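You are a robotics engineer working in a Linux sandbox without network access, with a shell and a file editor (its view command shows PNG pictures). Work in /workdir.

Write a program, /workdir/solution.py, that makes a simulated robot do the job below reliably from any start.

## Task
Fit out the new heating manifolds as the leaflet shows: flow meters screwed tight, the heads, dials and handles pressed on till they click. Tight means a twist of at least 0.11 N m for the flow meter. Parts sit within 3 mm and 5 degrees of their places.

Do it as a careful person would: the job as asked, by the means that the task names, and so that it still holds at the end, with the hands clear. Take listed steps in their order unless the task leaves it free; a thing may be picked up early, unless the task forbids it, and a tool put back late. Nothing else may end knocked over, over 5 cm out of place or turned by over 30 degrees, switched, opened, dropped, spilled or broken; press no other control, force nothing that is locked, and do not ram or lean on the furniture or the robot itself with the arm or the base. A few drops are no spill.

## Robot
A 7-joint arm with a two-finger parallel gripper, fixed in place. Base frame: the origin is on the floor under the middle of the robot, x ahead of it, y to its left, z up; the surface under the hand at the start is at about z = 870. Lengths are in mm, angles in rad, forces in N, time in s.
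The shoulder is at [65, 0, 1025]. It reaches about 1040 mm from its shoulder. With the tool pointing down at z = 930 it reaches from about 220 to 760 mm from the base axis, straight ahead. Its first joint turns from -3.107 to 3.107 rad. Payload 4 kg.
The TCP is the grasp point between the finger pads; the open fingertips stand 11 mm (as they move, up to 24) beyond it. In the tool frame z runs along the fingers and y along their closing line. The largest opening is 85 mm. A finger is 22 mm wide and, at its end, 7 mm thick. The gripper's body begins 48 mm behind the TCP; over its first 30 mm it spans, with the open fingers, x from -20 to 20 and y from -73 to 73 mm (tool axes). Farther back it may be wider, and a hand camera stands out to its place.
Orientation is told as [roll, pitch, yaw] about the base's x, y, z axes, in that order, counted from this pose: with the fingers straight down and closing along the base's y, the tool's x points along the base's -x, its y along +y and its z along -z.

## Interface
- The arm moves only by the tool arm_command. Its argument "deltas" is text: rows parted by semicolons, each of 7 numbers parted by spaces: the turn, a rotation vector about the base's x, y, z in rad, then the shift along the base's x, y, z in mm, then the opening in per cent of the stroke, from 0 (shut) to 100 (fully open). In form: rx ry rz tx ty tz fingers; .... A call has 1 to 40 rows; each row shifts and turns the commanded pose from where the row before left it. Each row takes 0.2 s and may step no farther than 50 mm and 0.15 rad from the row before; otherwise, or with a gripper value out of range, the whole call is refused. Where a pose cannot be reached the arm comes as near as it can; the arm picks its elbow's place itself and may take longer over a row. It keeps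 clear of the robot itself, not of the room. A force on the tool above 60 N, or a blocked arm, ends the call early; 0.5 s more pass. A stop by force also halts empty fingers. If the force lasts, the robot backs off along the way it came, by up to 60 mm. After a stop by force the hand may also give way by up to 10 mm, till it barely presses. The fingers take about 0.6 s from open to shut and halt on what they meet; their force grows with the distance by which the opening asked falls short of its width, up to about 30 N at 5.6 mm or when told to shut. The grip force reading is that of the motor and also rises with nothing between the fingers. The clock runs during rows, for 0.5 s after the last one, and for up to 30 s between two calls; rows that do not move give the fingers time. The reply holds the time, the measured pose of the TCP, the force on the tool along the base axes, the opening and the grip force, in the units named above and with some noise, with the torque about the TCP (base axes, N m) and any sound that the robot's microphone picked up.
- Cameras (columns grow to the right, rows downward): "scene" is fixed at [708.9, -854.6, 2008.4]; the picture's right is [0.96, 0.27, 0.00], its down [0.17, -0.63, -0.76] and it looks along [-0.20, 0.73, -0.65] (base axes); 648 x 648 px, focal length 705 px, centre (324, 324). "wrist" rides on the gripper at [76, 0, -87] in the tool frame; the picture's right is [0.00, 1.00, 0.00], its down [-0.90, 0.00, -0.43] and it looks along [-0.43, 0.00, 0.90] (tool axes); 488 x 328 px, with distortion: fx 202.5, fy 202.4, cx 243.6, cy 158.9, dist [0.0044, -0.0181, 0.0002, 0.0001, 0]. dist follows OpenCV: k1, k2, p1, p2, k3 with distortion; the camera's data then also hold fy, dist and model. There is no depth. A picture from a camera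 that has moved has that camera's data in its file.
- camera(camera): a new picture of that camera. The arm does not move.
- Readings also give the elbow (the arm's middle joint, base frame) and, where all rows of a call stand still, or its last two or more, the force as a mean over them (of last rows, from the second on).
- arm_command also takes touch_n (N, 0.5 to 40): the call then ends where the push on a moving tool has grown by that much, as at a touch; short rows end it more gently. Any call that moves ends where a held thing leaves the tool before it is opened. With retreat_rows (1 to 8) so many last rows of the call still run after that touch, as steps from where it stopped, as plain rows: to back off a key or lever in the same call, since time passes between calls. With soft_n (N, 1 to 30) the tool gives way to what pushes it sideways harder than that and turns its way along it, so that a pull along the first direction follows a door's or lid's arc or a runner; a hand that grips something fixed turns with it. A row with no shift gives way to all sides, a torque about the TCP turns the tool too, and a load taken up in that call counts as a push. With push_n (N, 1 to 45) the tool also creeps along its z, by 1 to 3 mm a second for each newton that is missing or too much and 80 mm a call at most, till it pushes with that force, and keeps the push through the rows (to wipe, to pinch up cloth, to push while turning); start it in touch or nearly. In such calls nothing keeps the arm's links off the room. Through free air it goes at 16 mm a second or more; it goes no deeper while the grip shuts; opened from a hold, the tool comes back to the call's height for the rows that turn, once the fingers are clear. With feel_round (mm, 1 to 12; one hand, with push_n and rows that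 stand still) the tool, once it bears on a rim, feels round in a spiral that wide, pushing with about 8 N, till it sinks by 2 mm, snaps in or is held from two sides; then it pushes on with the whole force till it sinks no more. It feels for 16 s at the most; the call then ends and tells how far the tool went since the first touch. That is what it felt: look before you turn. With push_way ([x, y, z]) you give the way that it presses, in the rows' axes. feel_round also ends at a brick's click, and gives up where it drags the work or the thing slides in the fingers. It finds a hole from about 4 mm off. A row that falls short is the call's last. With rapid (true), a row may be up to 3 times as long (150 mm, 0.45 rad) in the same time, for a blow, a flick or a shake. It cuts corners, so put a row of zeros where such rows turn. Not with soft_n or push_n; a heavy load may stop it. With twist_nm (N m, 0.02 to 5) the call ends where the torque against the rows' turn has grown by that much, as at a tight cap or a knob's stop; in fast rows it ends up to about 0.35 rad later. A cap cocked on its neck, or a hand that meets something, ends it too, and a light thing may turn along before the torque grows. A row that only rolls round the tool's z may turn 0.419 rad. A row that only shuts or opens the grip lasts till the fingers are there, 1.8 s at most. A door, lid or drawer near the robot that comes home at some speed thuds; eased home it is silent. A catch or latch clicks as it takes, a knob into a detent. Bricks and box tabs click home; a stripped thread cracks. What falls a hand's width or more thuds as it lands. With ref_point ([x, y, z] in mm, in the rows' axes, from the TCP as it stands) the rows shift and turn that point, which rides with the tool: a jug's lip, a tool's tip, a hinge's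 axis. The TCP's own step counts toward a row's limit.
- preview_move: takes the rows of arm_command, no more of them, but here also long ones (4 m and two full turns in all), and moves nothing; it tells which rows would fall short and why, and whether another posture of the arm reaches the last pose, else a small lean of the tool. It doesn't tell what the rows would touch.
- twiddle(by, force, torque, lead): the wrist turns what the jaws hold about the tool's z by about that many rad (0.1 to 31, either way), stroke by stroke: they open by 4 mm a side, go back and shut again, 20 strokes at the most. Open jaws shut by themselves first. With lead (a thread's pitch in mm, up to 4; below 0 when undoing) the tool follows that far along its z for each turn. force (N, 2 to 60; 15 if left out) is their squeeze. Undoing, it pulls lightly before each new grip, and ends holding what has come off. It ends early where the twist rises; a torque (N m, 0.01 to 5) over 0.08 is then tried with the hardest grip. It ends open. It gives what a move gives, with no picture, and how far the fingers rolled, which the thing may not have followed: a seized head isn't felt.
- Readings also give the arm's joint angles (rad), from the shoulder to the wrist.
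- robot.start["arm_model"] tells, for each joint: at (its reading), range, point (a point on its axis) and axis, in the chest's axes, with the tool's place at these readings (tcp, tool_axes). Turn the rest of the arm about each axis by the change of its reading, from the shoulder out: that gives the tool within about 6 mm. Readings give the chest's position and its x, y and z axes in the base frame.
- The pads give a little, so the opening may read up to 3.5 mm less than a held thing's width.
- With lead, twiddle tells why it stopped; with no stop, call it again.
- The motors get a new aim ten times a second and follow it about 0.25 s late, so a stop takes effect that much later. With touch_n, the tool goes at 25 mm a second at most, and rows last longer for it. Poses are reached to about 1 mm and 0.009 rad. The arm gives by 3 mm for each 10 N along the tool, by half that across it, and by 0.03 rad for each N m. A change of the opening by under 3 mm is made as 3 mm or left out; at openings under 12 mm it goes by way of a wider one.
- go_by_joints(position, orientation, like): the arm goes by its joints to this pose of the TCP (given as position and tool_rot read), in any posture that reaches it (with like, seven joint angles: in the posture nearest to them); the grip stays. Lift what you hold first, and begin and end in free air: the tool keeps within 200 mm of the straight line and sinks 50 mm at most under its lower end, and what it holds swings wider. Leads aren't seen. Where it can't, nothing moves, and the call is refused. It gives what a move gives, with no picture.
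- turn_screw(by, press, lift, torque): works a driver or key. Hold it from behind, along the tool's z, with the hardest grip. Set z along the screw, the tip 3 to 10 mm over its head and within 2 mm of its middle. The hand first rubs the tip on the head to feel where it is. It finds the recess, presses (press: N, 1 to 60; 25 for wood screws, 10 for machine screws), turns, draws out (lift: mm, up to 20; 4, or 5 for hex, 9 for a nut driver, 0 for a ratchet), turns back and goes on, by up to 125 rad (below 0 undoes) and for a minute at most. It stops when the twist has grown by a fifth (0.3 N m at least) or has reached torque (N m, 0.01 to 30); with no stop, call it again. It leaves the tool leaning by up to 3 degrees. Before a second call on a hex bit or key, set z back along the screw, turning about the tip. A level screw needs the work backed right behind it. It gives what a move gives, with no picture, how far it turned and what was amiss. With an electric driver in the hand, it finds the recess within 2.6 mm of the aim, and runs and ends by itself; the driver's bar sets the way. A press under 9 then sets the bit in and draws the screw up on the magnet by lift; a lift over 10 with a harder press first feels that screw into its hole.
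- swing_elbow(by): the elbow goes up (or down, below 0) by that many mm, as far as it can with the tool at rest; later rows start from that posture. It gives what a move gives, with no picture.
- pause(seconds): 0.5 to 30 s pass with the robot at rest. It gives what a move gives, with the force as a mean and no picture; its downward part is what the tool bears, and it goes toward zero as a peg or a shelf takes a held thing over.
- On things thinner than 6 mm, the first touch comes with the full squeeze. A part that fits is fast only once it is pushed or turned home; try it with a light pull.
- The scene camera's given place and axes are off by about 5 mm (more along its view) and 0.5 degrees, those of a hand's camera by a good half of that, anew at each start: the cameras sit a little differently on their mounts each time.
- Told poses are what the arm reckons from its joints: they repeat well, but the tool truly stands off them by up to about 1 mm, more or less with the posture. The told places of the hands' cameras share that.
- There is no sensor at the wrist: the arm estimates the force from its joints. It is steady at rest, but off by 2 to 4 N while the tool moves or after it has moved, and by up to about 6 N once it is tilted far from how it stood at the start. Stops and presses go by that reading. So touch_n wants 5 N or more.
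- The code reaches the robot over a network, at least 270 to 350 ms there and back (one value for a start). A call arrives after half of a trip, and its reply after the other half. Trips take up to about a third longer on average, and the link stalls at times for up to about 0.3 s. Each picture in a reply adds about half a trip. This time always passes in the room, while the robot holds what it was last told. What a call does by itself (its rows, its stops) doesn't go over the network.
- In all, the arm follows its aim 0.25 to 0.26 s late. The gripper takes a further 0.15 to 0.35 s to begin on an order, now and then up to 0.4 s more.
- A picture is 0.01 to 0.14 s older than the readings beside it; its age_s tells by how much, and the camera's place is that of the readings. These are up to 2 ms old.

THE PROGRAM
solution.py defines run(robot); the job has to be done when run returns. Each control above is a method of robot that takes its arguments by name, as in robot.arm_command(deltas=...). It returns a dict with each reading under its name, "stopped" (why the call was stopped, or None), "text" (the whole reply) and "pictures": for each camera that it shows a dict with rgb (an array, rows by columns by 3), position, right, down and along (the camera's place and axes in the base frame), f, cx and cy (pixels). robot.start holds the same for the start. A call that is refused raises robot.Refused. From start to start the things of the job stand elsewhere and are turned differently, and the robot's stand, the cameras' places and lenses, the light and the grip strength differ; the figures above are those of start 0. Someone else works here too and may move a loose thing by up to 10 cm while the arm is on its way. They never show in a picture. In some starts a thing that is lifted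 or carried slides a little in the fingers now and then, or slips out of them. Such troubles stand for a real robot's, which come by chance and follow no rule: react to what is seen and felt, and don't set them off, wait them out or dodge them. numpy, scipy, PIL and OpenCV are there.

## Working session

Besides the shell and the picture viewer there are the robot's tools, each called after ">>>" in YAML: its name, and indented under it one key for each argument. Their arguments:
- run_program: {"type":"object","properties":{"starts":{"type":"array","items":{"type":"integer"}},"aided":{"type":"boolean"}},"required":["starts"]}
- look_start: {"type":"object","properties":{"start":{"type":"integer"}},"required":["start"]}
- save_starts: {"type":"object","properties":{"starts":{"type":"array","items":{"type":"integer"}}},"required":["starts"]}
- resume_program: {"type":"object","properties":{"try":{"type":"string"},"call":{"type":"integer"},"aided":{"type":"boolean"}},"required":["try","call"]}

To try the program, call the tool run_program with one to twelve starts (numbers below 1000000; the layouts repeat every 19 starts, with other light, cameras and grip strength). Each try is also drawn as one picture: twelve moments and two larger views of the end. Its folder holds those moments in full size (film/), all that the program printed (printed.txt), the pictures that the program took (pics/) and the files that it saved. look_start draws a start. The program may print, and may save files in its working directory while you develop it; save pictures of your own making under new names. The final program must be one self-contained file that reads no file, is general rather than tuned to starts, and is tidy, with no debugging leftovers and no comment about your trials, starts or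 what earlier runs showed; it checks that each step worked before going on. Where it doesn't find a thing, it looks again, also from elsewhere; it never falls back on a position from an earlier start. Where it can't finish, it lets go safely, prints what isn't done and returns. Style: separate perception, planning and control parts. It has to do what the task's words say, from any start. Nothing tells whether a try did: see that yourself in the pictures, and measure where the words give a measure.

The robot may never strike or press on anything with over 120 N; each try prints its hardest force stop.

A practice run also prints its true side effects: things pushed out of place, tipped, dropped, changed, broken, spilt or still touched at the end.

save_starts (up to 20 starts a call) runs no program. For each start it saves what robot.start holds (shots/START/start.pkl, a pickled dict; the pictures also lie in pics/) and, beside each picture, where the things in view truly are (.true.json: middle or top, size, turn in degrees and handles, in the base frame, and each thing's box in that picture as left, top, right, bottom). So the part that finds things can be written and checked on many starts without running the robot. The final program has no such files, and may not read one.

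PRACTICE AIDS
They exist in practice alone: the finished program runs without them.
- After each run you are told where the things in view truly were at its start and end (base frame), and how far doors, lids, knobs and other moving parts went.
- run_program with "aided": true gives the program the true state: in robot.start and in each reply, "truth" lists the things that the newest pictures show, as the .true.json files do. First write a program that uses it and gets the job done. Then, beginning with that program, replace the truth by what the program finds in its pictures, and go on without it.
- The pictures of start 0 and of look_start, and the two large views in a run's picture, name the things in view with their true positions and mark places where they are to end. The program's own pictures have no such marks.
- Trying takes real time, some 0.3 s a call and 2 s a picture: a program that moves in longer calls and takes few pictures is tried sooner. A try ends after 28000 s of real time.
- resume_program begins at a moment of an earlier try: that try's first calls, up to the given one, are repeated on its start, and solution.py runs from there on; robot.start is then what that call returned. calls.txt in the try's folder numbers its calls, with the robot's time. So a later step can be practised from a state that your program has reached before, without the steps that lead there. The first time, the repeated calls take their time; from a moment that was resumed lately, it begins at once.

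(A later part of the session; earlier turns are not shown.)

>>> run_program:
  starts: [200,201,202,203,204,205,206,207]

```text
start 200: the program ran to its end; ended at 3140 s after 1190 calls; force stops 0; side effects: none; picture: runs/027_start200/film.png
truly, at the start (base frame, mm): valve insert middle [561.0, 203.0, 888.0], turned -97.0 degrees; valve insert middle [545.0, 305.0, 888.0], turned 87.0 degrees; valve insert middle [289.0, 295.0, 888.0], turned -17.0 degrees; valve insert middle [519.0, 208.0, 888.0], turned 100.0 degrees; flow meter middle [503.0, 459.0, 883.0], turned 110.0 degrees; valve head middle [424.0, -200.0, 890.0], turned 117.0 degrees; flow meter middle [423.0, 540.0, 883.0], turned 178.0 degrees; valve head middle [520.0, 16.0, 890.0], turned 88.0 degrees; flow meter middle [457.0, 226.0, 895.0], turned -94.0 degrees; valve head middle [331.0, -287.0, 890.0], turned -56.0 degrees; flow meter middle [310.0, 533.0, 883.0], turned 177.0 degrees; valve head middle [465.0, -396.0, 890.0], turned 49.0 degrees; dial thermometer middle [433.0, 304.0, 883.0], turned 43.0 degrees; wing handle middle [613.0, -213.0, 878.0], turned 52.0 degrees; dial thermometer middle [529.0, 378.0, 886.0], turned 145.0 degrees; wing handle middle [323.0, -172.0, 878.0], turned 33.0 degrees
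truly, at the end (base frame, mm): flow meter middle [342.0, 115.0, 967.0], turned -6.0 degrees; valve head middle [426.0, 40.0, 964.0], turned 58.0 degrees; flow meter middle [342.0, -35.0, 967.0], turned 111.0 degrees; valve head middle [426.0, -10.0, 964.0], turned -104.0 degrees; flow meter middle [342.0, 15.0, 967.0], turned 128.0 degrees; valve head middle [426.0, -60.0, 963.0], turned -18.0 degrees; flow meter middle [342.0, 65.0, 967.0], turned -53.0 degrees; valve head middle [427.0, 90.0, 964.0], turned 88.0 degrees; dial thermometer middle [342.0, 173.0, 946.0], turned 177.0 degrees; wing handle middle [342.0, 238.0, 950.0], turned -90.0 degrees; dial thermometer middle [426.0, 173.0, 946.0], turned 86.0 degrees; wing handle middle [426.0, 238.0, 950.0], turned -90.0 degrees; beech dowel middle [731.0, 179.0, 1133.0], turned -97.0 degrees; nickel bars drawer middle [746.0, 331.0, 1063.0], slid to 0.0 (shut 0.0, open 160.0); brass pulls drawer middle [746.0, 331.0, 1145.0], slid to 0.0 (shut 0.0, open 160.0); brackets drawer middle [746.0, 154.0, 1063.0], slid to 0.0 (shut 0.0, open 160.0)
truly, parts that move: nickel bars drawer slides from 0 (shut) to 160 (open) mm: 0 at the start, 0 to 0 on the way, 0 at the end; brass pulls drawer slides from 0 (shut) to 160 (open) mm: 0 at the start, 0 to 0 on the way, 0 at the end; brackets drawer slides from 0 (shut) to 160 (open) mm: 0 at the start, 0 to 0 on the way, 0 at the end
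All parts are fitted.

start 201: the program ran to its end; ended at 3292 s after 1305 calls; force stops 0; side effects: none; picture: runs/027_start201/film.png
truly, at the start (base frame, mm): valve insert middle [564.0, 355.0, 888.0], turned 17.0 degrees; valve insert middle [333.0, 255.0, 888.0], turned 64.0 degrees; valve insert middle [654.0, 193.0, 888.0], turned 21.0 degrees; valve insert middle [375.0, 600.0, 888.0], turned -148.0 degrees; flow meter middle [327.0, 399.0, 883.0], turned -96.0 degrees; valve head middle [472.0, -353.0, 890.0], turned -110.0 degrees; flow meter middle [324.0, 177.0, 886.0], turned -135.0 degrees; valve head middle [573.0, -318.0, 890.0], turned 101.0 degrees; flow meter middle [591.0, 154.0, 883.0], turned 98.0 degrees; valve head middle [424.0, -209.0, 890.0], turned 111.0 degrees; flow meter middle [321.0, 326.0, 883.0], turned -97.0 degrees; valve head middle [573.0, -106.0, 890.0], turned 85.0 degrees; dial thermometer middle [636.0, 373.0, 886.0], turned 143.0 degrees; wing handle middle [398.0, -334.0, 878.0], turned 90.0 degrees; dial thermometer middle [434.0, 167.0, 898.0], turned 56.0 degrees; wing handle middle [431.0, -457.0, 878.0], turned -157.0 degrees
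truly, at the end (base frame, mm): flow meter middle [392.0, -35.0, 967.0], turned -62.0 degrees; valve head middle [476.0, 90.0, 964.0], turned -41.0 degrees; flow meter middle [392.0, 115.0, 967.0], turned -59.0 degrees; valve head middle [476.0, -60.0, 964.0], turned -177.0 degrees; flow meter middle [392.0, 65.0, 967.0], turned -15.0 degrees; valve head middle [476.0, 40.0, 964.0], turned -130.0 degrees; flow meter middle [392.0, 15.0, 967.0], turned 95.0 degrees; valve head middle [476.0, -10.0, 964.0], turned 167.0 degrees; dial thermometer middle [392.0, 173.0, 946.0], turned 103.0 degrees; wing handle middle [392.0, 238.0, 950.0], turned 90.0 degrees; dial thermometer middle [476.0, 173.0, 946.0], turned -46.0 degrees; wing handle middle [476.0, 238.0, 950.0], turned 90.0 degrees; brackets drawer middle [796.0, 154.0, 1063.0], slid to 0.0 (shut 0.0, open 160.0); dowels drawer middle [796.0, 154.0, 1145.0], slid to 0.0 (shut 0.0, open 160.0); coach screws drawer middle [796.0, 154.0, 981.0], slid to 0.0 (shut 0.0, open 160.0); nickel bars drawer middle [796.0, 331.0, 1063.0], slid to 0.0 (shut 0.0, open 160.0)
truly, parts that move: brackets drawer slides from 0 (shut) to 160 (open) mm: 0 at the start, 0 to 0 on the way, 0 at the end; dowels drawer slides from 0 (shut) to 160 (open) mm: 0 at the start, 0 to 0 on the way, 0 at the end; coach screws drawer slides from 0 (shut) to 160 (open) mm: 0 at the start, 0 to 0 on the way, 0 at the end; nickel bars drawer slides from 0 (shut) to 160 (open) mm: 0 at the start, 0 to 0 on the way, 0 at the end
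All parts are fitted.

start 202: the program ran to its end; ended at 4790 s after 2029 calls; force stops 0; side effects: none; picture: runs/027_start202/film.png
truly, at the start (base frame, mm): valve insert middle [516.0, 306.0, 888.0], turned -70.0 degrees; valve insert middle [713.0, 158.0, 888.0], turned -98.0 degrees; valve insert middle [658.0, 351.0, 888.0], turned -139.0 degrees; valve insert middle [640.0, 211.0, 888.0], turned -97.0 degrees; flow meter middle [413.0, 272.0, 895.0], turned -86.0 degrees; valve head middle [508.0, -335.0, 890.0], turned 167.0 degrees; flow meter middle [477.0, 267.0, 895.0], turned -104.0 degrees; valve head middle [648.0, -304.0, 890.0], turned 104.0 degrees; flow meter middle [662.0, 489.0, 883.0], turned -39.0 degrees; valve head middle [429.0, -411.0, 890.0], turned 78.0 degrees; flow meter middle [483.0, 194.0, 895.0], turned 122.0 degrees; valve head middle [659.0, -41.0, 890.0], turned 100.0 degrees; dial thermometer middle [684.0, 434.0, 886.0], turned 93.0 degrees; wing handle middle [663.0, -141.0, 878.0], turned 69.0 degrees; dial thermometer middle [421.0, 568.0, 886.0], turned 77.0 degrees; wing handle middle [583.0, -123.0, 878.0], turned 116.0 degrees
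truly, at the end (base frame, mm): flow meter middle [442.0, 15.0, 967.0], turned -68.0 degrees; valve head middle [526.0, -10.0, 964.0], turned 23.0 degrees; flow meter middle [442.0, 115.0, 967.0], turned -4.0 degrees; valve head middle [526.0, -60.0, 964.0], turned 7.0 degrees; flow meter middle [442.0, 65.0, 967.0], turned -88.0 degrees; valve head middle [526.0, 90.0, 964.0], turned -62.0 degrees; flow meter middle [544.0, -244.0, 883.0], turned 0.0 degrees; valve head middle [526.0, 40.0, 964.0], turned -7.0 degrees; dial thermometer middle [442.0, 173.0, 946.0], turned 95.0 degrees; wing handle middle [442.0, 238.0, 950.0], turned 90.0 degrees; dial thermometer middle [526.0, 173.0, 946.0], turned -27.0 degrees; wing handle middle [526.0, 238.0, 950.0], turned -90.0 degrees; brackets drawer middle [846.0, 154.0, 1063.0], slid to 0.0 (shut 0.0, open 160.0); dowels drawer middle [846.0, 154.0, 1145.0], slid to 0.0 (shut 0.0, open 160.0); coach screws drawer middle [846.0, 154.0, 981.0], slid to 0.0 (shut 0.0, open 160.0); blocks drawer middle [846.0, 18.0, 1063.0], slid to 0.0 (shut 0.0, open 160.0)
truly, parts that move: brackets drawer slides from 0 (shut) to 160 (open) mm: 0 at the start, 0 to 0 on the way, 0 at the end; dowels drawer slides from 0 (shut) to 160 (open) mm: 0 at the start, 0 to 0 on the way, 0 at the end; coach screws drawer slides from 0 (shut) to 160 (open) mm: 0 at the start, 0 to 0 on the way, 0 at the end; blocks drawer slides from 0 (shut) to 160 (open) mm: 0 at the start, 0 to 0 on the way, 0 at the end
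Not fitted: flow meter.

start 203: the program ran to its end; ended at 5326 s after 2106 calls; force stops 0; side effects: none; picture: runs/027_start203/film.png
truly, at the start (base frame, mm): valve insert middle [590.0, 131.0, 888.0], turned -1.0 degrees; valve insert middle [476.0, 319.0, 888.0], turned 18.0 degrees; valve insert middle [276.0, 198.0, 888.0], turned 65.0 degrees; valve insert middle [493.0, 398.0, 888.0], turned 119.0 degrees; flow meter middle [509.0, 68.0, 883.0], turned 139.0 degrees; valve head middle [303.0, -343.0, 890.0], turned -170.0 degrees; flow meter middle [529.0, 280.0, 883.0], turned -84.0 degrees; valve head middle [366.0, -503.0, 890.0], turned 158.0 degrees; flow meter middle [312.0, 382.0, 883.0], turned 136.0 degrees; valve head middle [567.0, -505.0, 890.0], turned -41.0 degrees; flow meter middle [552.0, 112.0, 883.0], turned 11.0 degrees; valve head middle [489.0, -148.0, 890.0], turned 75.0 degrees; dial thermometer middle [418.0, 154.0, 883.0], turned -21.0 degrees; wing handle middle [454.0, -316.0, 878.0], turned 56.0 degrees; dial thermometer middle [333.0, 320.0, 895.0], turned -90.0 degrees; wing handle middle [346.0, -579.0, 878.0], turned -159.0 degrees
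truly, at the end (base frame, mm): flow meter middle [342.0, -185.0, 967.0], turned -39.0 degrees; valve head middle [426.0, -210.0, 964.0], turned -60.0 degrees; flow meter middle [342.0, -85.0, 967.0], turned -84.0 degrees; valve head middle [426.0, -160.0, 964.0], turned -27.0 degrees; flow meter middle [342.0, -135.0, 967.0], turned 58.0 degrees; valve head middle [426.0, -110.0, 964.0], turned -52.0 degrees; flow meter middle [342.0, -35.0, 967.0], turned -142.0 degrees; valve head middle [426.0, -60.0, 964.0], turned -104.0 degrees; dial thermometer middle [342.0, 23.0, 946.0], turned 103.0 degrees; wing handle middle [342.0, 88.0, 950.0], turned 90.0 degrees; dial thermometer middle [426.0, 23.0, 946.0], turned -80.0 degrees; wing handle middle [426.0, 88.0, 950.0], turned 90.0 degrees; brackets drawer middle [746.0, 4.0, 1063.0], slid to 0.0 (shut 0.0, open 160.0); dowels drawer middle [746.0, 4.0, 1145.0], slid to 0.0 (shut 0.0, open 160.0); nickel bars drawer middle [746.0, 181.0, 1063.0], slid to 0.0 (shut 0.0, open 160.0); brass pulls drawer middle [746.0, 181.0, 1145.0], slid to 0.0 (shut 0.0, open 160.0)
truly, parts that move: brackets drawer slides from 0 (shut) to 160 (open) mm: 0 at the start, 0 to 0 on the way, 0 at the end; dowels drawer slides from 0 (shut) to 160 (open) mm: 0 at the start, 0 to 0 on the way, 0 at the end; nickel bars drawer slides from 0 (shut) to 160 (open) mm: 0 at the start, 0 to 0 on the way, 0 at the end; brass pulls drawer slides from 0 (shut) to 160 (open) mm: 0 at the start, 0 to 0 on the way, 0 at the end
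All parts are fitted.

start 204: the program ran to its end; ended at 3980 s after 1601 calls; force stops 0; side effects: none; picture: runs/027_start204/film.png
truly, at the start (base frame, mm): valve insert middle [445.0, 561.0, 888.0], turned -31.0 degrees; valve insert middle [328.0, 171.0, 888.0], turned -149.0 degrees; valve insert middle [667.0, 201.0, 888.0], turned -17.0 degrees; valve insert middle [591.0, 142.0, 888.0], turned 174.0 degrees; flow meter middle [508.0, 297.0, 883.0], turned 165.0 degrees; valve head middle [343.0, -180.0, 890.0], turned 149.0 degrees; flow meter middle [538.0, 108.0, 883.0], turned 10.0 degrees; valve head middle [364.0, -342.0, 890.0], turned 75.0 degrees; flow meter middle [426.0, 28.0, 895.0], turned 87.0 degrees; valve head middle [440.0, -173.0, 890.0], turned -30.0 degrees; flow meter middle [539.0, 409.0, 883.0], turned 63.0 degrees; valve head middle [444.0, -272.0, 890.0], turned -89.0 degrees; dial thermometer middle [336.0, 277.0, 886.0], turned -112.0 degrees; wing handle middle [525.0, -253.0, 878.0], turned -10.0 degrees; dial thermometer middle [367.0, 590.0, 886.0], turned 109.0 degrees; wing handle middle [459.0, -414.0, 878.0], turned -97.0 degrees
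truly, at the end (base frame, mm): flow meter middle [392.0, 65.0, 967.0], turned 52.0 degrees; valve head middle [476.0, 90.0, 963.0], turned -12.0 degrees; flow meter middle [392.0, 115.0, 967.0], turned 111.0 degrees; valve head middle [476.0, -10.0, 964.0], turned 5.0 degrees; flow meter middle [392.0, 15.0, 967.0], turned 79.0 degrees; valve head middle [476.0, 40.0, 964.0], turned 57.0 degrees; flow meter middle [392.0, -35.0, 967.0], turned -37.0 degrees; valve head middle [476.0, -60.0, 964.0], turned 132.0 degrees; dial thermometer middle [392.0, 173.0, 946.0], turned -14.0 degrees; wing handle middle [392.0, 238.0, 950.0], turned 90.0 degrees; dial thermometer middle [476.0, 173.0, 946.0], turned -128.0 degrees; wing handle middle [476.0, 238.0, 950.0], turned -90.0 degrees; brackets drawer middle [796.0, 154.0, 1063.0], slid to 0.0 (shut 0.0, open 160.0); dowels drawer middle [796.0, 154.0, 1145.0], slid to 0.0 (shut 0.0, open 160.0); coach screws drawer middle [796.0, 154.0, 981.0], slid to 0.0 (shut 0.0, open 160.0); nickel bars drawer middle [796.0, 331.0, 1063.0], slid to 0.0 (shut 0.0, open 160.0)
truly, parts that move: brackets drawer slides from 0 (shut) to 160 (open) mm: 0 at the start, 0 to 0 on the way, 0 at the end; dowels drawer slides from 0 (shut) to 160 (open) mm: 0 at the start, 0 to 0 on the way, 0 at the end; coach screws drawer slides from 0 (shut) to 160 (open) mm: 0 at the start, 0 to 0 on the way, 0 at the end; nickel bars drawer slides from 0 (shut) to 160 (open) mm: 0 at the start, 0 to 0 on the way, 0 at the end
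All parts are fitted.

start 205: the program ran to its end; ended at 3096 s after 1220 calls; force stops 0; side effects: none; picture: runs/027_start205/film.png
truly, at the start (base frame, mm): valve insert middle [383.0, 403.0, 888.0], turned 81.0 degrees; valve insert middle [692.0, 145.0, 888.0], turned 55.0 degrees; valve insert middle [396.0, 451.0, 888.0], turned -138.0 degrees; valve insert middle [390.0, 188.0, 888.0], turned 119.0 degrees; flow meter middle [590.0, 321.0, 883.0], turned -79.0 degrees; valve head middle [485.0, -398.0, 890.0], turned -15.0 degrees; flow meter middle [464.0, 434.0, 883.0], turned -111.0 degrees; valve head middle [678.0, -85.0, 890.0], turned 13.0 degrees; flow meter middle [544.0, 421.0, 883.0], turned -156.0 degrees; valve head middle [455.0, -523.0, 890.0], turned 123.0 degrees; flow meter middle [588.0, 192.0, 883.0], turned 125.0 degrees; valve head middle [596.0, -121.0, 890.0], turned 6.0 degrees; dial thermometer middle [380.0, 302.0, 883.0], turned -98.0 degrees; wing handle middle [663.0, -201.0, 878.0], turned -18.0 degrees; dial thermometer middle [607.0, 249.0, 886.0], turned 5.0 degrees; wing handle middle [583.0, -476.0, 878.0], turned -70.0 degrees
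truly, at the end (base frame, mm): flow meter middle [442.0, -35.0, 967.0], turned -17.0 degrees; valve head middle [526.0, -110.0, 964.0], turned 145.0 degrees; flow meter middle [442.0, -135.0, 967.0], turned -46.0 degrees; valve head middle [526.0, -60.0, 964.0], turned 38.0 degrees; flow meter middle [442.0, -85.0, 967.0], turned -78.0 degrees; valve head middle [526.0, -160.0, 964.0], turned -161.0 degrees; flow meter middle [442.0, 15.0, 967.0], turned 157.0 degrees; valve head middle [526.0, -10.0, 964.0], turned 143.0 degrees; dial thermometer middle [442.0, 73.0, 946.0], turned 124.0 degrees; wing handle middle [442.0, 138.0, 950.0], turned -90.0 degrees; dial thermometer middle [526.0, 73.0, 946.0], turned -77.0 degrees; wing handle middle [526.0, 138.0, 950.0], turned 90.0 degrees; brackets drawer middle [846.0, 54.0, 1063.0], slid to 0.0 (shut 0.0, open 160.0); dowels drawer middle [846.0, 54.0, 1145.0], slid to 0.0 (shut 0.0, open 160.0); coach screws drawer middle [846.0, 54.0, 981.0], slid to 0.0 (shut 0.0, open 160.0); nickel bars drawer middle [846.0, 231.0, 1063.0], slid to 0.0 (shut 0.0, open 160.0)
truly, parts that move: brackets drawer slides from 0 (shut) to 160 (open) mm: 0 at the start, 0 to 0 on the way, 0 at the end; dowels drawer slides from 0 (shut) to 160 (open) mm: 0 at the start, 0 to 0 on the way, 0 at the end; coach screws drawer slides from 0 (shut) to 160 (open) mm: 0 at the start, 0 to 0 on the way, 0 at the end; nickel bars drawer slides from 0 (shut) to 160 (open) mm: 0 at the start, 0 to 0 on the way, 0 at the end
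All parts are fitted.

start 206: the program ran to its end; ended at 3537 s after 1386 calls; force stops 0; side effects: none; picture: runs/027_start206/film.png
truly, at the start (base frame, mm): valve insert middle [659.0, 289.0, 888.0], turned -12.0 degrees; valve insert middle [452.0, 248.0, 888.0], turned -116.0 degrees; valve insert middle [334.0, 87.0, 888.0], turned 34.0 degrees; valve insert middle [558.0, 304.0, 888.0], turned 9.0 degrees; flow meter middle [328.0, 343.0, 883.0], turned -82.0 degrees; valve head middle [370.0, -294.0, 890.0], turned 141.0 degrees; flow meter middle [567.0, 121.0, 883.0], turned 178.0 degrees; valve head middle [608.0, -416.0, 890.0], turned -155.0 degrees; flow meter middle [529.0, 32.0, 887.0], turned 25.0 degrees; valve head middle [571.0, -87.0, 890.0], turned -152.0 degrees; flow meter middle [430.0, 141.0, 895.0], turned 97.0 degrees; valve head middle [531.0, -312.0, 890.0], turned 15.0 degrees; dial thermometer middle [340.0, 465.0, 883.0], turned 41.0 degrees; wing handle middle [475.0, -221.0, 878.0], turned -130.0 degrees; dial thermometer middle [322.0, 181.0, 890.0], turned -90.0 degrees; wing handle middle [477.0, -407.0, 878.0], turned 172.0 degrees
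truly, at the end (base frame, mm): flow meter middle [392.0, -85.0, 967.0], turned -92.0 degrees; valve head middle [476.0, -110.0, 964.0], turned -98.0 degrees; flow meter middle [392.0, -35.0, 967.0], turned 37.0 degrees; valve head middle [476.0, -10.0, 964.0], turned 116.0 degrees; flow meter middle [392.0, 65.0, 967.0], turned -7.0 degrees; valve head middle [476.0, -60.0, 964.0], turned 78.0 degrees; flow meter middle [392.0, 15.0, 967.0], turned 33.0 degrees; valve head middle [476.0, 40.0, 964.0], turned 65.0 degrees; dial thermometer middle [392.0, 123.0, 946.0], turned 89.0 degrees; wing handle middle [392.0, 188.0, 950.0], turned 90.0 degrees; dial thermometer middle [476.0, 123.0, 946.0], turned -20.0 degrees; wing handle middle [476.0, 188.0, 950.0], turned 90.0 degrees; nickel bars drawer middle [796.0, 281.0, 1063.0], slid to 0.0 (shut 0.0, open 160.0); brass pulls drawer middle [796.0, 281.0, 1145.0], slid to 0.0 (shut 0.0, open 160.0); brackets drawer middle [796.0, 104.0, 1063.0], slid to 0.0 (shut 0.0, open 160.0); dowels drawer middle [796.0, 104.0, 1145.0], slid to 0.0 (shut 0.0, open 160.0)
truly, parts that move: nickel bars drawer slides from 0 (shut) to 160 (open) mm: 0 at the start, 0 to 0 on the way, 0 at the end; brass pulls drawer slides from 0 (shut) to 160 (open) mm: 0 at the start, 0 to 0 on the way, 0 at the end; brackets drawer slides from 0 (shut) to 160 (open) mm: 0 at the start, 0 to 0 on the way, 0 at the end; dowels drawer slides from 0 (shut) to 160 (open) mm: 0 at the start, 0 to 0 on the way, 0 at the end
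All parts are fitted.

start 207: the program ran to its end; ended at 2731 s after 1042 calls; force stops 0; side effects: none; picture: runs/027_start207/film.png
truly, at the start (base frame, mm): valve insert middle [667.0, -49.0, 888.0], turned -31.0 degrees; valve insert middle [384.0, 49.0, 888.0], turned -124.0 degrees; valve insert middle [376.0, 145.0, 888.0], turned -126.0 degrees; valve insert middle [712.0, 55.0, 888.0], turned -145.0 degrees; flow meter middle [478.0, -12.0, 895.0], turned -101.0 degrees; valve head middle [384.0, -356.0, 890.0], turned 115.0 degrees; flow meter middle [601.0, -85.0, 883.0], turned -99.0 degrees; valve head middle [650.0, -264.0, 890.0], turned -147.0 degrees; flow meter middle [595.0, 2.0, 883.0], turned -54.0 degrees; valve head middle [487.0, -565.0, 890.0], turned -12.0 degrees; flow meter middle [548.0, 322.0, 883.0], turned 7.0 degrees; valve head middle [531.0, -371.0, 890.0], turned 72.0 degrees; dial thermometer middle [663.0, 158.0, 886.0], turned -150.0 degrees; wing handle middle [583.0, -525.0, 878.0], turned 58.0 degrees; dial thermometer middle [390.0, 364.0, 886.0], turned -97.0 degrees; wing handle middle [422.0, -494.0, 878.0], turned 174.0 degrees
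truly, at the end (base frame, mm): flow meter middle [442.0, -135.0, 967.0], turned 26.0 degrees; valve head middle [526.0, -160.0, 964.0], turned -141.0 degrees; flow meter middle [442.0, -85.0, 967.0], turned 20.0 degrees; valve head middle [526.0, -210.0, 964.0], turned 22.0 degrees; flow meter middle [442.0, -185.0, 967.0], turned 1.0 degrees; valve head middle [526.0, -260.0, 964.0], turned 23.0 degrees; flow meter middle [442.0, -235.0, 967.0], turned 98.0 degrees; valve head middle [526.0, -110.0, 964.0], turned -55.0 degrees; dial thermometer middle [442.0, -27.0, 946.0], turned 137.0 degrees; wing handle middle [442.0, 38.0, 950.0], turned 90.0 degrees; dial thermometer middle [526.0, -27.0, 946.0], turned -124.0 degrees; wing handle middle [526.0, 38.0, 950.0], turned 90.0 degrees; brackets drawer middle [846.0, -46.0, 1063.0], slid to 0.0 (shut 0.0, open 160.0); dowels drawer middle [846.0, -46.0, 1145.0], slid to 0.0 (shut 0.0, open 160.0); coach screws drawer middle [846.0, -46.0, 981.0], slid to 0.0 (shut 0.0, open 160.0); blocks drawer middle [846.0, -182.0, 1063.0], slid to 0.0 (shut 0.0, open 160.0)
truly, parts that move: brackets drawer slides from 0 (shut) to 160 (open) mm: 0 at the start, 0 to 0 on the way, 0 at the end; dowels drawer slides from 0 (shut) to 160 (open) mm: 0 at the start, 0 to 0 on the way, 0 at the end; coach screws drawer slides from 0 (shut) to 160 (open) mm: 0 at the start, 0 to 0 on the way, 0 at the end; blocks drawer slides from 0 (shut) to 160 (open) mm: 0 at the start, 0 to 0 on the way, 0 at the end
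All parts are fitted.
```

```bash
cd /workdir; cp -r dev/src dev/src_w13a; grep -h "TROUBLE\|MOVED\|ROUND\|SEARCH\|NONE\|SHOVE\|SHORT\|NOLOW\|ROUGH\|TRAWL\|NOGRASP\|CRASH\|END" runs/027_start202/trace.txt | cut -c1-230
```

```text
77 187s plan meter[4,13,27] t99 m0.89  ROUGH0.8 c17.0 w33/49 sl118 lean19 -> flat99 [144, -87] 1.9s
103 253s plan meter[-5,103,27] t99 m0.91  ROUGH0.1 c14.8 w67/84 sl96 lean6 -> flat96 [168, -36] 1.6s
144 352s   inhand MOVED [-3.   0.2 19.9] [-0. -3.  0.] 
180 460s   TROUBLE in advance Miss the valve insert did not go on at [36, -80, 131] ['fit']
189 485s TRAWL 0
200 512s   NOGRASP
327 807s   inhand MOVED [3.5 0.3 0.9] [0. 2. 0.] 
545 1286s   TROUBLE in advance Trouble the flow meter is not where it was at [80, 270, 142] []
549 1295s   ROUND flow meter  meter[147,132,23] t108 m0.80; meter[145,-25,14] t99 m0.88; meter[165,-102,14] t99 m0.88; meter[141,193,14] t99 m0.96
657 1644s   TROUBLE in advance Trouble the flow meter is not where it was at [80, 270, 142] []
661 1653s   ROUND flow meter  meter[145,126,14] t99 m0.82; meter[154,189,14] t99 m0.98; meter[103,155,14] t98 m0.82
681 1698s   inhand MOVED [-17.8  -0.4  18. ] [ 0.  6. -0.] 
768 1876s   NOGRASP
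768 1876s   TROUBLE in advance Trouble the flow meter could not be lifted at [102, 202, 72] ['take']
925 2299s   TROUBLE in advance Trouble the flow meter is not where it was at [80, 270, 142] []
929 2309s   ROUND flow meter  meter[161,-147,14] t98 m0.89; meter[135,132,14] t99 m0.86
1036 2648s   TROUBLE in advance Trouble the flow meter is not where it was at [79, 270, 142] []
1040 2658s   ROUND flow meter  meter[140,138,14] t98 m0.78
1088 2753s   TROUBLE in advance Trouble the flow meter is not where it was at [80, 270, 142] []
1092 2763s   ROUND flow meter  meter[145,154,14] t99 m0.84
1194 2985s   TROUBLE in advance Trouble the flow meter is not where it was at [80, 271, 142] []
1198 2994s   ROUND flow meter  meter[135,191,14] t99 m0.96
1248 3098s   TROUBLE in advance Trouble the flow meter is not where it was at [80, 270, 142] []
1254 3111s   ROUND flow meter  meter[192,1,14] t98 m0.85
1269 3142s   inhand MOVED [-11.3  -0.9  22.7] [ 0.  8. -1.] 
1299 3203s   TROUBLE in advance Trouble the flow meter is not where it was at [80, 270, 142] []
1303 3212s   ROUND flow meter  meter[140,177,14] t99 m0.92
1365 3348s   inhand MOVED [ 6.9  1.  13. ] [ 0. 17.  0.] 
1559 3786s   inhand MOVED [ 6.1 -0.   8.9] [ -0. -18.   0.] 
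1717 4114s   TROUBLE in advance Trouble the flow meter is not where it was at [79, 270, 142] []
1721 4123s   ROUND flow meter  meter[136,183,14] t99 m0.97
1773 4237s   TROUBLE in advance Trouble the flow meter is not where it was at [79, 270, 142] []
1777 4246s   ROUND flow meter  meter[140,141,14] t98 m0.83
1825 4341s   TROUBLE in advance Trouble the flow meter is not where it was at [80, 270, 142] []
1829 4350s   ROUND flow meter  meter[148,174,14] t99 m0.94
1883 4464s   TROUBLE in advance Trouble the flow meter is not where it was at [79, 270, 142] []
1887 4473s   ROUND flow meter  meter[146,156,14] t99 m0.86
1935 4567s   TROUBLE in advance Trouble the flow meter is not where it was at [80, 271, 142] []
1939 4576s   ROUND flow meter  meter[132,150,14] t98 m0.79
2029 4790s END cpu 213 ['flow meter']
```

```bash
cd /workdir; awk '$1>=520 && $1<=800' runs/027_start202/trace.txt | cut -c1-200; echo ...; awk '$1>=1040 && $1<=1320' runs/027_start202/trace.txt | cut -c1-200
```

```text
522 1238s plan meter[54,-544,14] t98 m0.88  c7.8 w27/43 sl60 lean38 -> hole0 [63, 227] 0.4s
529 1252s   caught  off 32.1 w26.4
535 1266s   inhand same 
537 1273s   lowered 0.5 snap
545 1286s   TROUBLE in advance Trouble the flow meter is not where it was at [80, 270, 142] []
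549 1295s   ROUND flow meter  meter[147,132,23] t108 m0.80; meter[145,-25,14] t99 m0.88; meter[165,-102,14] t99 m0.88; meter[141,193,14] t99 m0.96
552 1301s plan meter[145,-25,14] t99 m0.84  c8.8 w27/43 sl75 lean24 -> hole0 [-29, 227] 0.4s
561 1318s   caught  off 36.9 w26.4
567 1335s   inhand same 
570 1341s   lowered 17.9 snap
571 1359s   FELT  snap
580 1375s plan meter[5,232,49] t0 m0.95  c0.2 w27/43 sl0 lean0 -> fit0 [-42, -58] 0.4s
587 1390s   caught  off 0.5 w26.7
592 1404s   inhand same 
594 1409s   lowered 9.3 
595 1411s   FELT : it sank and bears again, or is h 
602 1532s   screw_in True 0.0  3.56
604 1534s   seat 8 True 
608 1540s plan meter[166,-101,14] t98 m0.90  c11.2 w27/43 sl105 lean7 -> flat98 [160, -76] 0.3s
618 1565s   caught  off 33.8 w26.4
623 1573s   inhand same 
626 1581s   lowered 33.5 
633 1590s plan meter[161,-95,14] t99 m0.92  c7.8 w27/43 sl60 lean39 -> hole0 [63, 227] 0.5s
642 1611s   caught  off 31.8 w26.4
647 1625s   inhand same 
649 1631s   lowered 0.8 
657 1644s   TROUBLE in advance Trouble the flow meter is not where it was at [80, 270, 142] []
661 1653s   ROUND flow meter  meter[145,126,14] t99 m0.82; meter[154,189,14] t99 m0.98; meter[103,155,14] t98 m0.82
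666 1662s plan meter[151,123,14] t98 m0.89  c13.8 w27/43 sl135 lean38 -> flat98 [160, -76] 0.5s
675 1683s   caught  off 29.7 w26.7
681 1698s   inhand MOVED [-17.8  -0.4  18. ] [ 0.  6. -0.] 
683 1704s   lowered 4.0 
689 1713s plan meter[156,-100,14] t98 m0.91  c7.8 w27/43 sl60 lean38 -> hole0 [63, 227] 0.5s
697 1728s   caught  off 33.0 w26.4
702 1742s   inhand same 
704 1748s   lowered 0.8 
713 1762s plan meter[109,264,14] t99 m0.84  c11.6 w27/43 sl105 lean6 -> flat98 [160, 4] 0.3s
722 1781s   caught  off 34.7 w26.7
727 1791s   inhand same 
730 1799s   lowered 35.3 
737 1810s plan meter[157,-15,14] t98 m0.92  c7.8 w27/43 sl60 lean38 -> hole0 [63, 227] 0.5s
745 1826s   caught  off 32.5 w26.4
750 1840s   inhand same 
752 1846s   lowered 0.7 
760 1859s plan meter[113,201,14] t98 m0.88  c14.5 w27/43 sl105 lean21 -> flat98 [171, -121] 0.4s
768 1876s   NOGRASP
768 1876s   TROUBLE in advance Trouble the flow meter could not be lifted at [102, 202, 72] ['take']
773 1883s plan meter[189,180,14] t99 m0.80  c12.0 w27/43 sl105 lean12 -> flat98 [160, 4] 0.3s
781 1902s   caught  off 35.7 w26.7
786 1910s   inhand same 
789 1918s   lowered 34.9 
797 1929s plan meter[114,176,14] t99 m0.94  c12.2 w27/43 sl105 lean6 -> flat98 [160, -164] 0.6s
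...
1040 2658s   ROUND flow meter  meter[140,138,14] t98 m0.78
1042 2661s plan meter[140,138,14] t99 m0.89  c11.4 w27/43 sl105 lean6 -> flat98 [160, 4] 0.3s
1050 2676s   caught  off 34.6 w26.7
1055 2686s   inhand same 
1058 2693s   lowered 35.1 
1065 2704s plan meter[156,-15,14] t98 m0.92  c7.8 w27/43 sl60 lean38 -> hole0 [63, 227] 0.6s
1073 2720s   caught  off 32.5 w26.4
1078 2733s   inhand same 
1080 2739s   lowered 0.2 
1088 2753s   TROUBLE in advance Trouble the flow meter is not where it was at [80, 270, 142] []
1092 2763s   ROUND flow meter  meter[145,154,14] t99 m0.84
1094 2766s plan meter[145,153,14] t99 m0.92  c11.4 w27/43 sl105 lean6 -> flat98 [160, 4] 0.3s
1105 2794s   caught  off 33.1 w26.4
1110 2803s   inhand same 
1113 2811s   lowered 31.9 
1120 2820s plan meter[161,-16,14] t99 m0.92  c7.8 w27/43 sl60 lean39 -> hole0 [63, 227] 0.5s
1129 2841s   caught  off 31.9 w26.4
1134 2854s   inhand same 
1136 2860s   lowered 0.6 
1144 2874s plan meter[141,203,14] t99 m0.94  c11.4 w27/43 sl105 lean6 -> flat98 [160, -76] 0.3s
1155 2903s   caught  off 33.6 w26.7
1160 2913s   inhand same 
1163 2921s   lowered 32.9 
1170 2931s plan meter[161,-95,14] t99 m0.93  c7.8 w27/43 sl60 lean39 -> hole0 [63, 227] 0.5s
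1179 2952s   caught  off 31.8 w26.4
1184 2966s   inhand same 
1186 2972s   lowered 0.4 
1194 2985s   TROUBLE in advance Trouble the flow meter is not where it was at [80, 271, 142] []
1198 2994s   ROUND flow meter  meter[135,191,14] t99 m0.96
1202 3003s plan meter[135,191,14] t99 m0.90  c11.4 w27/43 sl105 lean6 -> flat98 [171, -121] 0.3s
1209 3017s   caught  off 33.2 w26.7
1214 3030s   inhand same 
1217 3038s   lowered 31.9 
1225 3050s plan meter[166,-103,14] t98 m0.88  c8.7 w27/43 sl60 lean38 -> hole0 [63, 227] 0.8s
1232 3064s   caught  off 29.5 w26.4
1238 3079s   inhand same 
1240 3085s   lowered -0.2 
1248 3098s   TROUBLE in advance Trouble the flow meter is not where it was at [80, 270, 142] []
1254 3111s   ROUND flow meter  meter[192,1,14] t98 m0.85
1256 3116s plan meter[192,-1,14] t98 m0.74  c12.4 w27/43 sl120 lean22 -> flat98 [160, -36] 0.5s
1264 3131s   caught  off 29.4 w26.7
1269 3142s   inhand MOVED [-11.3  -0.9  22.7] [ 0.  8. -1.] 
1271 3148s   lowered 4.2 
1276 3155s plan meter[164,-59,14] t98 m0.90  c7.8 w27/43 sl60 lean38 -> hole0 [63, 227] 0.5s
1284 3170s   caught  off 32.1 w26.4
1289 3183s   inhand same 
1291 3190s   lowered 0.6 
1299 3203s   TROUBLE in advance Trouble the flow meter is not where it was at [80, 270, 142] []
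1303 3212s   ROUND flow meter  meter[140,177,14] t99 m0.92
1307 3221s plan meter[140,177,14] t99 m0.94  c11.4 w27/43 sl105 lean6 -> flat98 [160, -76] 0.3s
1314 3235s   caught  off 33.9 w26.7
1319 3247s   inhand same 
```

```bash
cd /workdir; for s in 200 201 203 204 205 206 207; do echo == $s; grep -h "TROUBLE\|ROUND\|SEARCH\|NONE\|SHOVE\|SHORT\|NOLOW\|ROUGH\|TRAWL\|NOGRASP\|CRASH\|END" runs/027_start$s/trace.txt | cut -c1-170; done
```

```text
== 200
591 1455s   TROUBLE in advance Trouble the flow meter is not where it was at [19, 218, 139] []
595 1464s   ROUND flow meter  meter[180,-60,14] t98 m0.85; meter[48,367,14] t98 m0.79; meter[38,120,23] t0 m0.61
601 1475s   TROUBLE in advance Trouble the flow meter is not where it was at [5, 165, 130] []
609 1490s   ROUND flow meter  meter[180,-60,14] t98 m0.85; meter[48,367,14] t98 m0.79; meter[39,123,25] t14 m0.90
804 2254s plan blue dial[144,205,7] t180 m0.99  ROUGH0.0 c12.5 w7/24 sl176 lean4 -> flat176 [180, 59] 1.7s
1190 3140s END cpu 122 []
== 201
143 342s plan insert[-13,-133,28] t168 m0.94  ROUGH0.0 c18.3 w22/39 sl158 lean10 -> flat158 [159, -167] 1.5s
235 542s plan insert[30,-209,79] t164 m0.75  ROUGH0.0 c12.9 w15/32 sl171 lean8 -> flat171 [160, -156] 1.3s
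655 1668s   TROUBLE in advance Trouble the flow meter is not where it was at [-8, 223, 132] []
659 1677s   ROUND flow meter  meter[-106,234,14] t98 m0.72; meter[52,202,49] t0 m0.91
747 2006s   TROUBLE in advance Trouble the flow meter is not where it was at [-54, 224, 132] []
751 2015s   ROUND flow meter  meter[2,202,49] t0 m0.84
817 2258s   TROUBLE in advance Trouble the red dial is not where it was at [187, 198, 83] ['take']
872 2379s   TROUBLE in advance Trouble the red dial is not where it was at [40, 259, 142] []
882 2402s   ROUND red dial LOST 
918 2477s SEARCH red dial 
955 2554s SEARCH red dial red dial[98,187,17] t84 m0.41
962 2573s   TROUBLE in advance Trouble the red dial is not where it was at [97, 205, 116] []
974 2596s   ROUND red dial LOST 
1011 2670s SEARCH red dial red dial[93,184,19] t90 m0.38
1019 2690s   TROUBLE in advance Trouble the red dial is not where it was at [62, 153, 126] []
1031 2714s   ROUND red dial LOST 
1180 3033s SEARCH red dial red dial[107,188,19] t46 m0.74
1187 3051s   TROUBLE in advance Trouble the red dial is not where it was at [120, 153, 129] []
1197 3069s   ROUND red dial  red dial[98,188,17] t80 m0.41
1202 3077s   TROUBLE in advance Trouble the red dial is not where it was at [81, 145, 122] []
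1214 3099s   ROUND red dial  red dial[102,188,18] t66 m0.47
1219 3111s   TROUBLE in advance Trouble the red dial is not where it was at [102, 205, 117] []
1226 3124s   ROUND red dial  red dial[98,189,17] t79 m0.39
1231 3132s   TROUBLE in advance Trouble the red dial is not where it was at [121, 157, 126] []
1240 3148s   ROUND red dial  red dial[101,188,19] t69 m0.44
1305 3292s END cpu 178 []
== 203
118 274s   TROUBLE in advance Trouble the blue dial is not where it was at [-24, 79, 129] []
447 1039s plan meter[-6,126,14] t99 m0.89  ROUGH1.0 c16.4 w38/54 sl118 lean24 -> flat109 [187, -67] 1.1s
496 1157s plan meter[2,129,14] t99 m0.91  ROUGH1.2 c16.1 w38/54 sl119 lean23 -> flat119 [162, 80] 1.1s
624 1458s plan meter[-8,125,14] t98 m0.82  ROUGH2.5 c16.6 w33/50 sl101 lean7 -> flat101 [177, -222] 1.1s
782 1944s plan meter[-4,123,14] t98 m0.90  ROUGH1.0 c16.1 w38/54 sl118 lean23 -> flat108 [174, 178] 1.1s
832 2062s plan meter[-3,129,14] t99 m0.93  ROUGH1.0 c15.8 w38/54 sl118 lean22 -> flat109 [145, 183] 1.1s
957 2332s plan meter[-4,128,14] t99 m0.93  ROUGH1.1 c16.2 w38/54 sl123 lean27 -> flat123 [164, 58] 1.1s
1333 3328s plan meter[1,120,17] t73 m0.94  ROUGH0.5 c16.0 w29/38 sl85 lean17 -> flat85 [190, 47] 1.5s
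1383 3456s plan meter[9,132,13] t92 m0.88  ROUGH2.2 c16.6 w67/83 sl87 lean6 -> flat87 [152, 63] 1.2s
1458 3632s plan meter[-6,120,17] t71 m0.94  ROUGH0.2 c14.6 w28/45 sl91 lean20 -> flat91 [196, 36] 1.9s
1510 3770s plan meter[9,120,17] t74 m0.94  ROUGH0.7 c16.5 w27/37 sl104 lean37 -> flat104 [169, 78] 1.6s
1586 3958s plan meter[2,120,16] t73 m0.95  ROUGH0.4 c15.6 w29/38 sl84 lean18 -> flat84 [169, 74] 1.6s
1658 4140s plan meter[-1,120,16] t71 m0.95  ROUGH0.6 c17.3 w27/36 sl100 lean32 -> flat100 [194, 35] 1.8s
1708 4268s   TROUBLE in advance Trouble the flow meter is not where it was at [18, 208, 134] []
1714 4281s   ROUND flow meter  meter[160,280,14] t98 m0.76; meter[9,123,16] t88 m0.75
1881 4751s   TROUBLE in advance Trouble the blue handle is not where it was at [86, -546, 74] ['take']
2106 5325s END cpu 212 []
== 204
120 275s plan meter[-8,-154,27] t99 m0.85  ROUGH0.0 c20.6 w66/76 sl91 lean10 -> flat91 [124, -344] 1.4s
120 275s   TROUBLE in advance Trouble the flow meter is hard to get at; others go first at [-39, -123, 133] []
152 368s plan meter[-8,-153,27] t99 m0.84  ROUGH0.1 c20.0 w66/76 sl91 lean9 -> flat91 [124, -344] 1.4s
181 440s   TROUBLE in advance Trouble the valve insert is not where it was at [213, 30, 84] ['take']
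693 1794s   TROUBLE in advance Trouble the flow meter is not where it was at [81, 270, 143] []
697 1804s   ROUND flow meter  meter[148,-344,14] t91 m0.84; meter[145,185,13] t99 m0.95
751 1916s   TROUBLE in advance Trouble the flow meter is not where it was at [81, 270, 142] []
755 1926s   ROUND flow meter  meter[148,-344,14] t91 m0.84; meter[142,188,13] t99 m0.90
1111 2794s   TROUBLE in advance Trouble the flow meter is not where it was at [81, 271, 141] []
1115 2804s   ROUND flow meter  meter[156,153,13] t98 m0.92
1171 2933s   TROUBLE in advance Trouble the flow meter is not where it was at [81, 271, 141] []
1175 2942s   ROUND flow meter  meter[129,140,13] t98 m0.87
1231 3070s   TROUBLE in advance Trouble the flow meter is not where it was at [80, 271, 142] []
1235 3079s   ROUND flow meter  meter[150,193,13] t99 m0.93
1290 3193s   TROUBLE in advance Trouble the flow meter is not where it was at [80, 271, 142] []
1294 3203s   ROUND flow meter  meter[138,182,13] t99 m0.95
1601 3980s END cpu 194 []
== 205
531 1261s plan meter[68,351,14] t98 m0.91  ROUGH0.0 c14.0 w27/44 sl98 lean0 -> flat98 [175, 68] 1.2s
704 1762s plan meter[132,197,14] t99 m0.91  ROUGH0.1 c20.6 w68/84 sl98 lean1 -> flat98 [69, -453] 1.3s
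704 1762s   TROUBLE in advance Trouble the flow meter is hard to get at; others go first at [111, 268, 133] []
717 1790s   NOLOW
733 1821s   TROUBLE in advance Trouble the flow meter is not where it was at [65, 208, 134] []
737 1831s   ROUND flow meter  meter[132,197,14] t99 m0.92; meter[33,121,23] t0 m0.66
741 1837s   TROUBLE in advance Trouble the flow meter is not where it was at [18, 185, 117] []
748 1850s   ROUND flow meter  meter[132,197,14] t99 m0.91; meter[34,122,26] t14 m0.91
862 2213s   TROUBLE in advance Trouble the flow meter is not where it was at [110, 267, 134] []
1220 3096s END cpu 130 []
== 206
253 632s   TROUBLE in advance Miss the valve insert did not go on at [35, -229, 135] ['fit']
262 656s TRAWL 3
271 675s   NOGRASP
284 698s   TROUBLE in advance Trouble the valve insert is not where it was at [165, 189, 86] ['take']
1386 3537s END cpu 140 []
== 207
146 372s plan meter[-4,24,27] t98 m0.81  ROUGH0.7 c16.0 w38/54 sl123 lean25 -> flat116 [160, -135] 1.3s
235 580s   TROUBLE in advance Trouble the valve insert is not where it was at [128, 167, 132] []
665 1808s   TROUBLE in advance Slip the part slipped out of the fingers at [137, 52, 90] ['carry', 'ferry']
671 1819s   ROUND flow meter  meter[161,24,14] t99 m0.91
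972 2586s   TROUBLE in advance Slip the part slipped out of the fingers at [73, -416, 63] ['carry', 'ferry']
977 2595s   ROUND red handle  red handle[84,-392,7] t90 m0.96
1042 2731s END cpu 111 []
```

```bash
cd /workdir/dev; grep -n "def take" -A42 src_w11b/k_skills.py; grep -n "def adjusted" -A16 src_w11b/h_grasp.py
```

```text
168:    def take(self, part, pick, views):
169-        """Picks a part up."""
170-        arm = self.arm
171-        part.tried.append(pick.path[2])
172-        aim, near = self.reach_for(part, pick, views)
173-        arm.set_opening(0)
174-        gripped = arm.tool
175-        if abs(arm.opening - pick.grip.width) < 4:
176-            offset = apply(inverse(aim), gripped[:3, 3]) * (1, 0, 1)
177-            self.site.parts.remove(part)
178-            self.hold(part, replace(pick.grip, tool=pick.grip.tool @ pose(offset)))
179-            if self.creep(shifted(gripped, pick.way_out * self.planner.STANDOFF), 5, 18) < 12:
180-                part.history.append(part.pose)
181-                return
182-            self.creep(gripped, 5, 18)
183-            self.site.parts.append(part)
184-            self.hold(None, None)
185-        arm.set_opening(pick.opening)
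186-        arm.glide(near, step=10)
187-        raise Trouble(f'the {part.kind.name} could not be lifted')
188-
189-    def shove(self, part, shove):
190-        """Pushes a part along with the shut fingertips."""
191-        arm, way = self.arm, unit(shove.shift)
192-        self.pilot.approach(shove.posture, shove.path, 0)
193-        if self.creep(shove.path[2], 4, self.TOUCH) < 3:
194-            left = self.creep(shifted(arm.tool, shove.shift + self.planner.RUN_UP * way), 4, 10)
195-            part.pose = shifted(part.pose, way * max(norm(shove.shift) - left, 0))
196-            arm.shift(-3 * way)
197-        arm.shift((shove.path[1] - shove.path[2])[:3, 3], step=10)
198-
199-    def creep(self, tool, step, touch):
200-        """Goes toward a pose until something pushes back. Returns how much of the way is left."""
201-        self.arm.glide(tool, step=step, touch_n=touch)
202-        return norm((tool - self.arm.tool)[:3, 3])
203-
204-    def check_hold(self):
205-        """Looks how the part sits in the fingers now. An insert does not stand out against its port."""
206-        arm, kind = self.arm, self.part.kind
207-        if abs(arm.opening - self.grip.width) > 4.5:
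208-            raise Trouble(f'the {kind.name} has twisted in the fingers')
209-        expected = self.attitude
210-        seen = expected if kind is INSERT else fit_in_hand(kind, expected, arm.look(), self.site)
442:    def adjusted(self, part, pick, change):
443-        """The last two poses of a pick's path once the part is known better, or (None, None)."""
444-        tool = change @ pick.path[2]
445-        tool = shifted(tool, Z * max(1.2 - self.tip_heights(tool[None], pick.grip.width)[0], 0))
446-        if self.gaps(self.hazards(part), tool, pick.opening) < -0.7:
447-            return None, None
448-        return shifted(tool, (pick.path[1] - pick.path[2])[:3, 3]), tool
449-
450-    def still_lands(self, part, grip, before, landing):
451-        """Whether a landing planned for one grip will do for another."""
452-        tool = landing.pose @ grip.tool
453-        return grip is before or (
454-            norm(turn_between(before.tool, grip.tool)) < 0.2
455-            and self.gaps(self.hazards(part), tool, grip.width + self.RELEASE) > 0
456-            and self.tip_heights(tool[None], grip.width)[0] > 0.5
457-            and np.isfinite(self.kinematics.ease(tool)))
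458-
```

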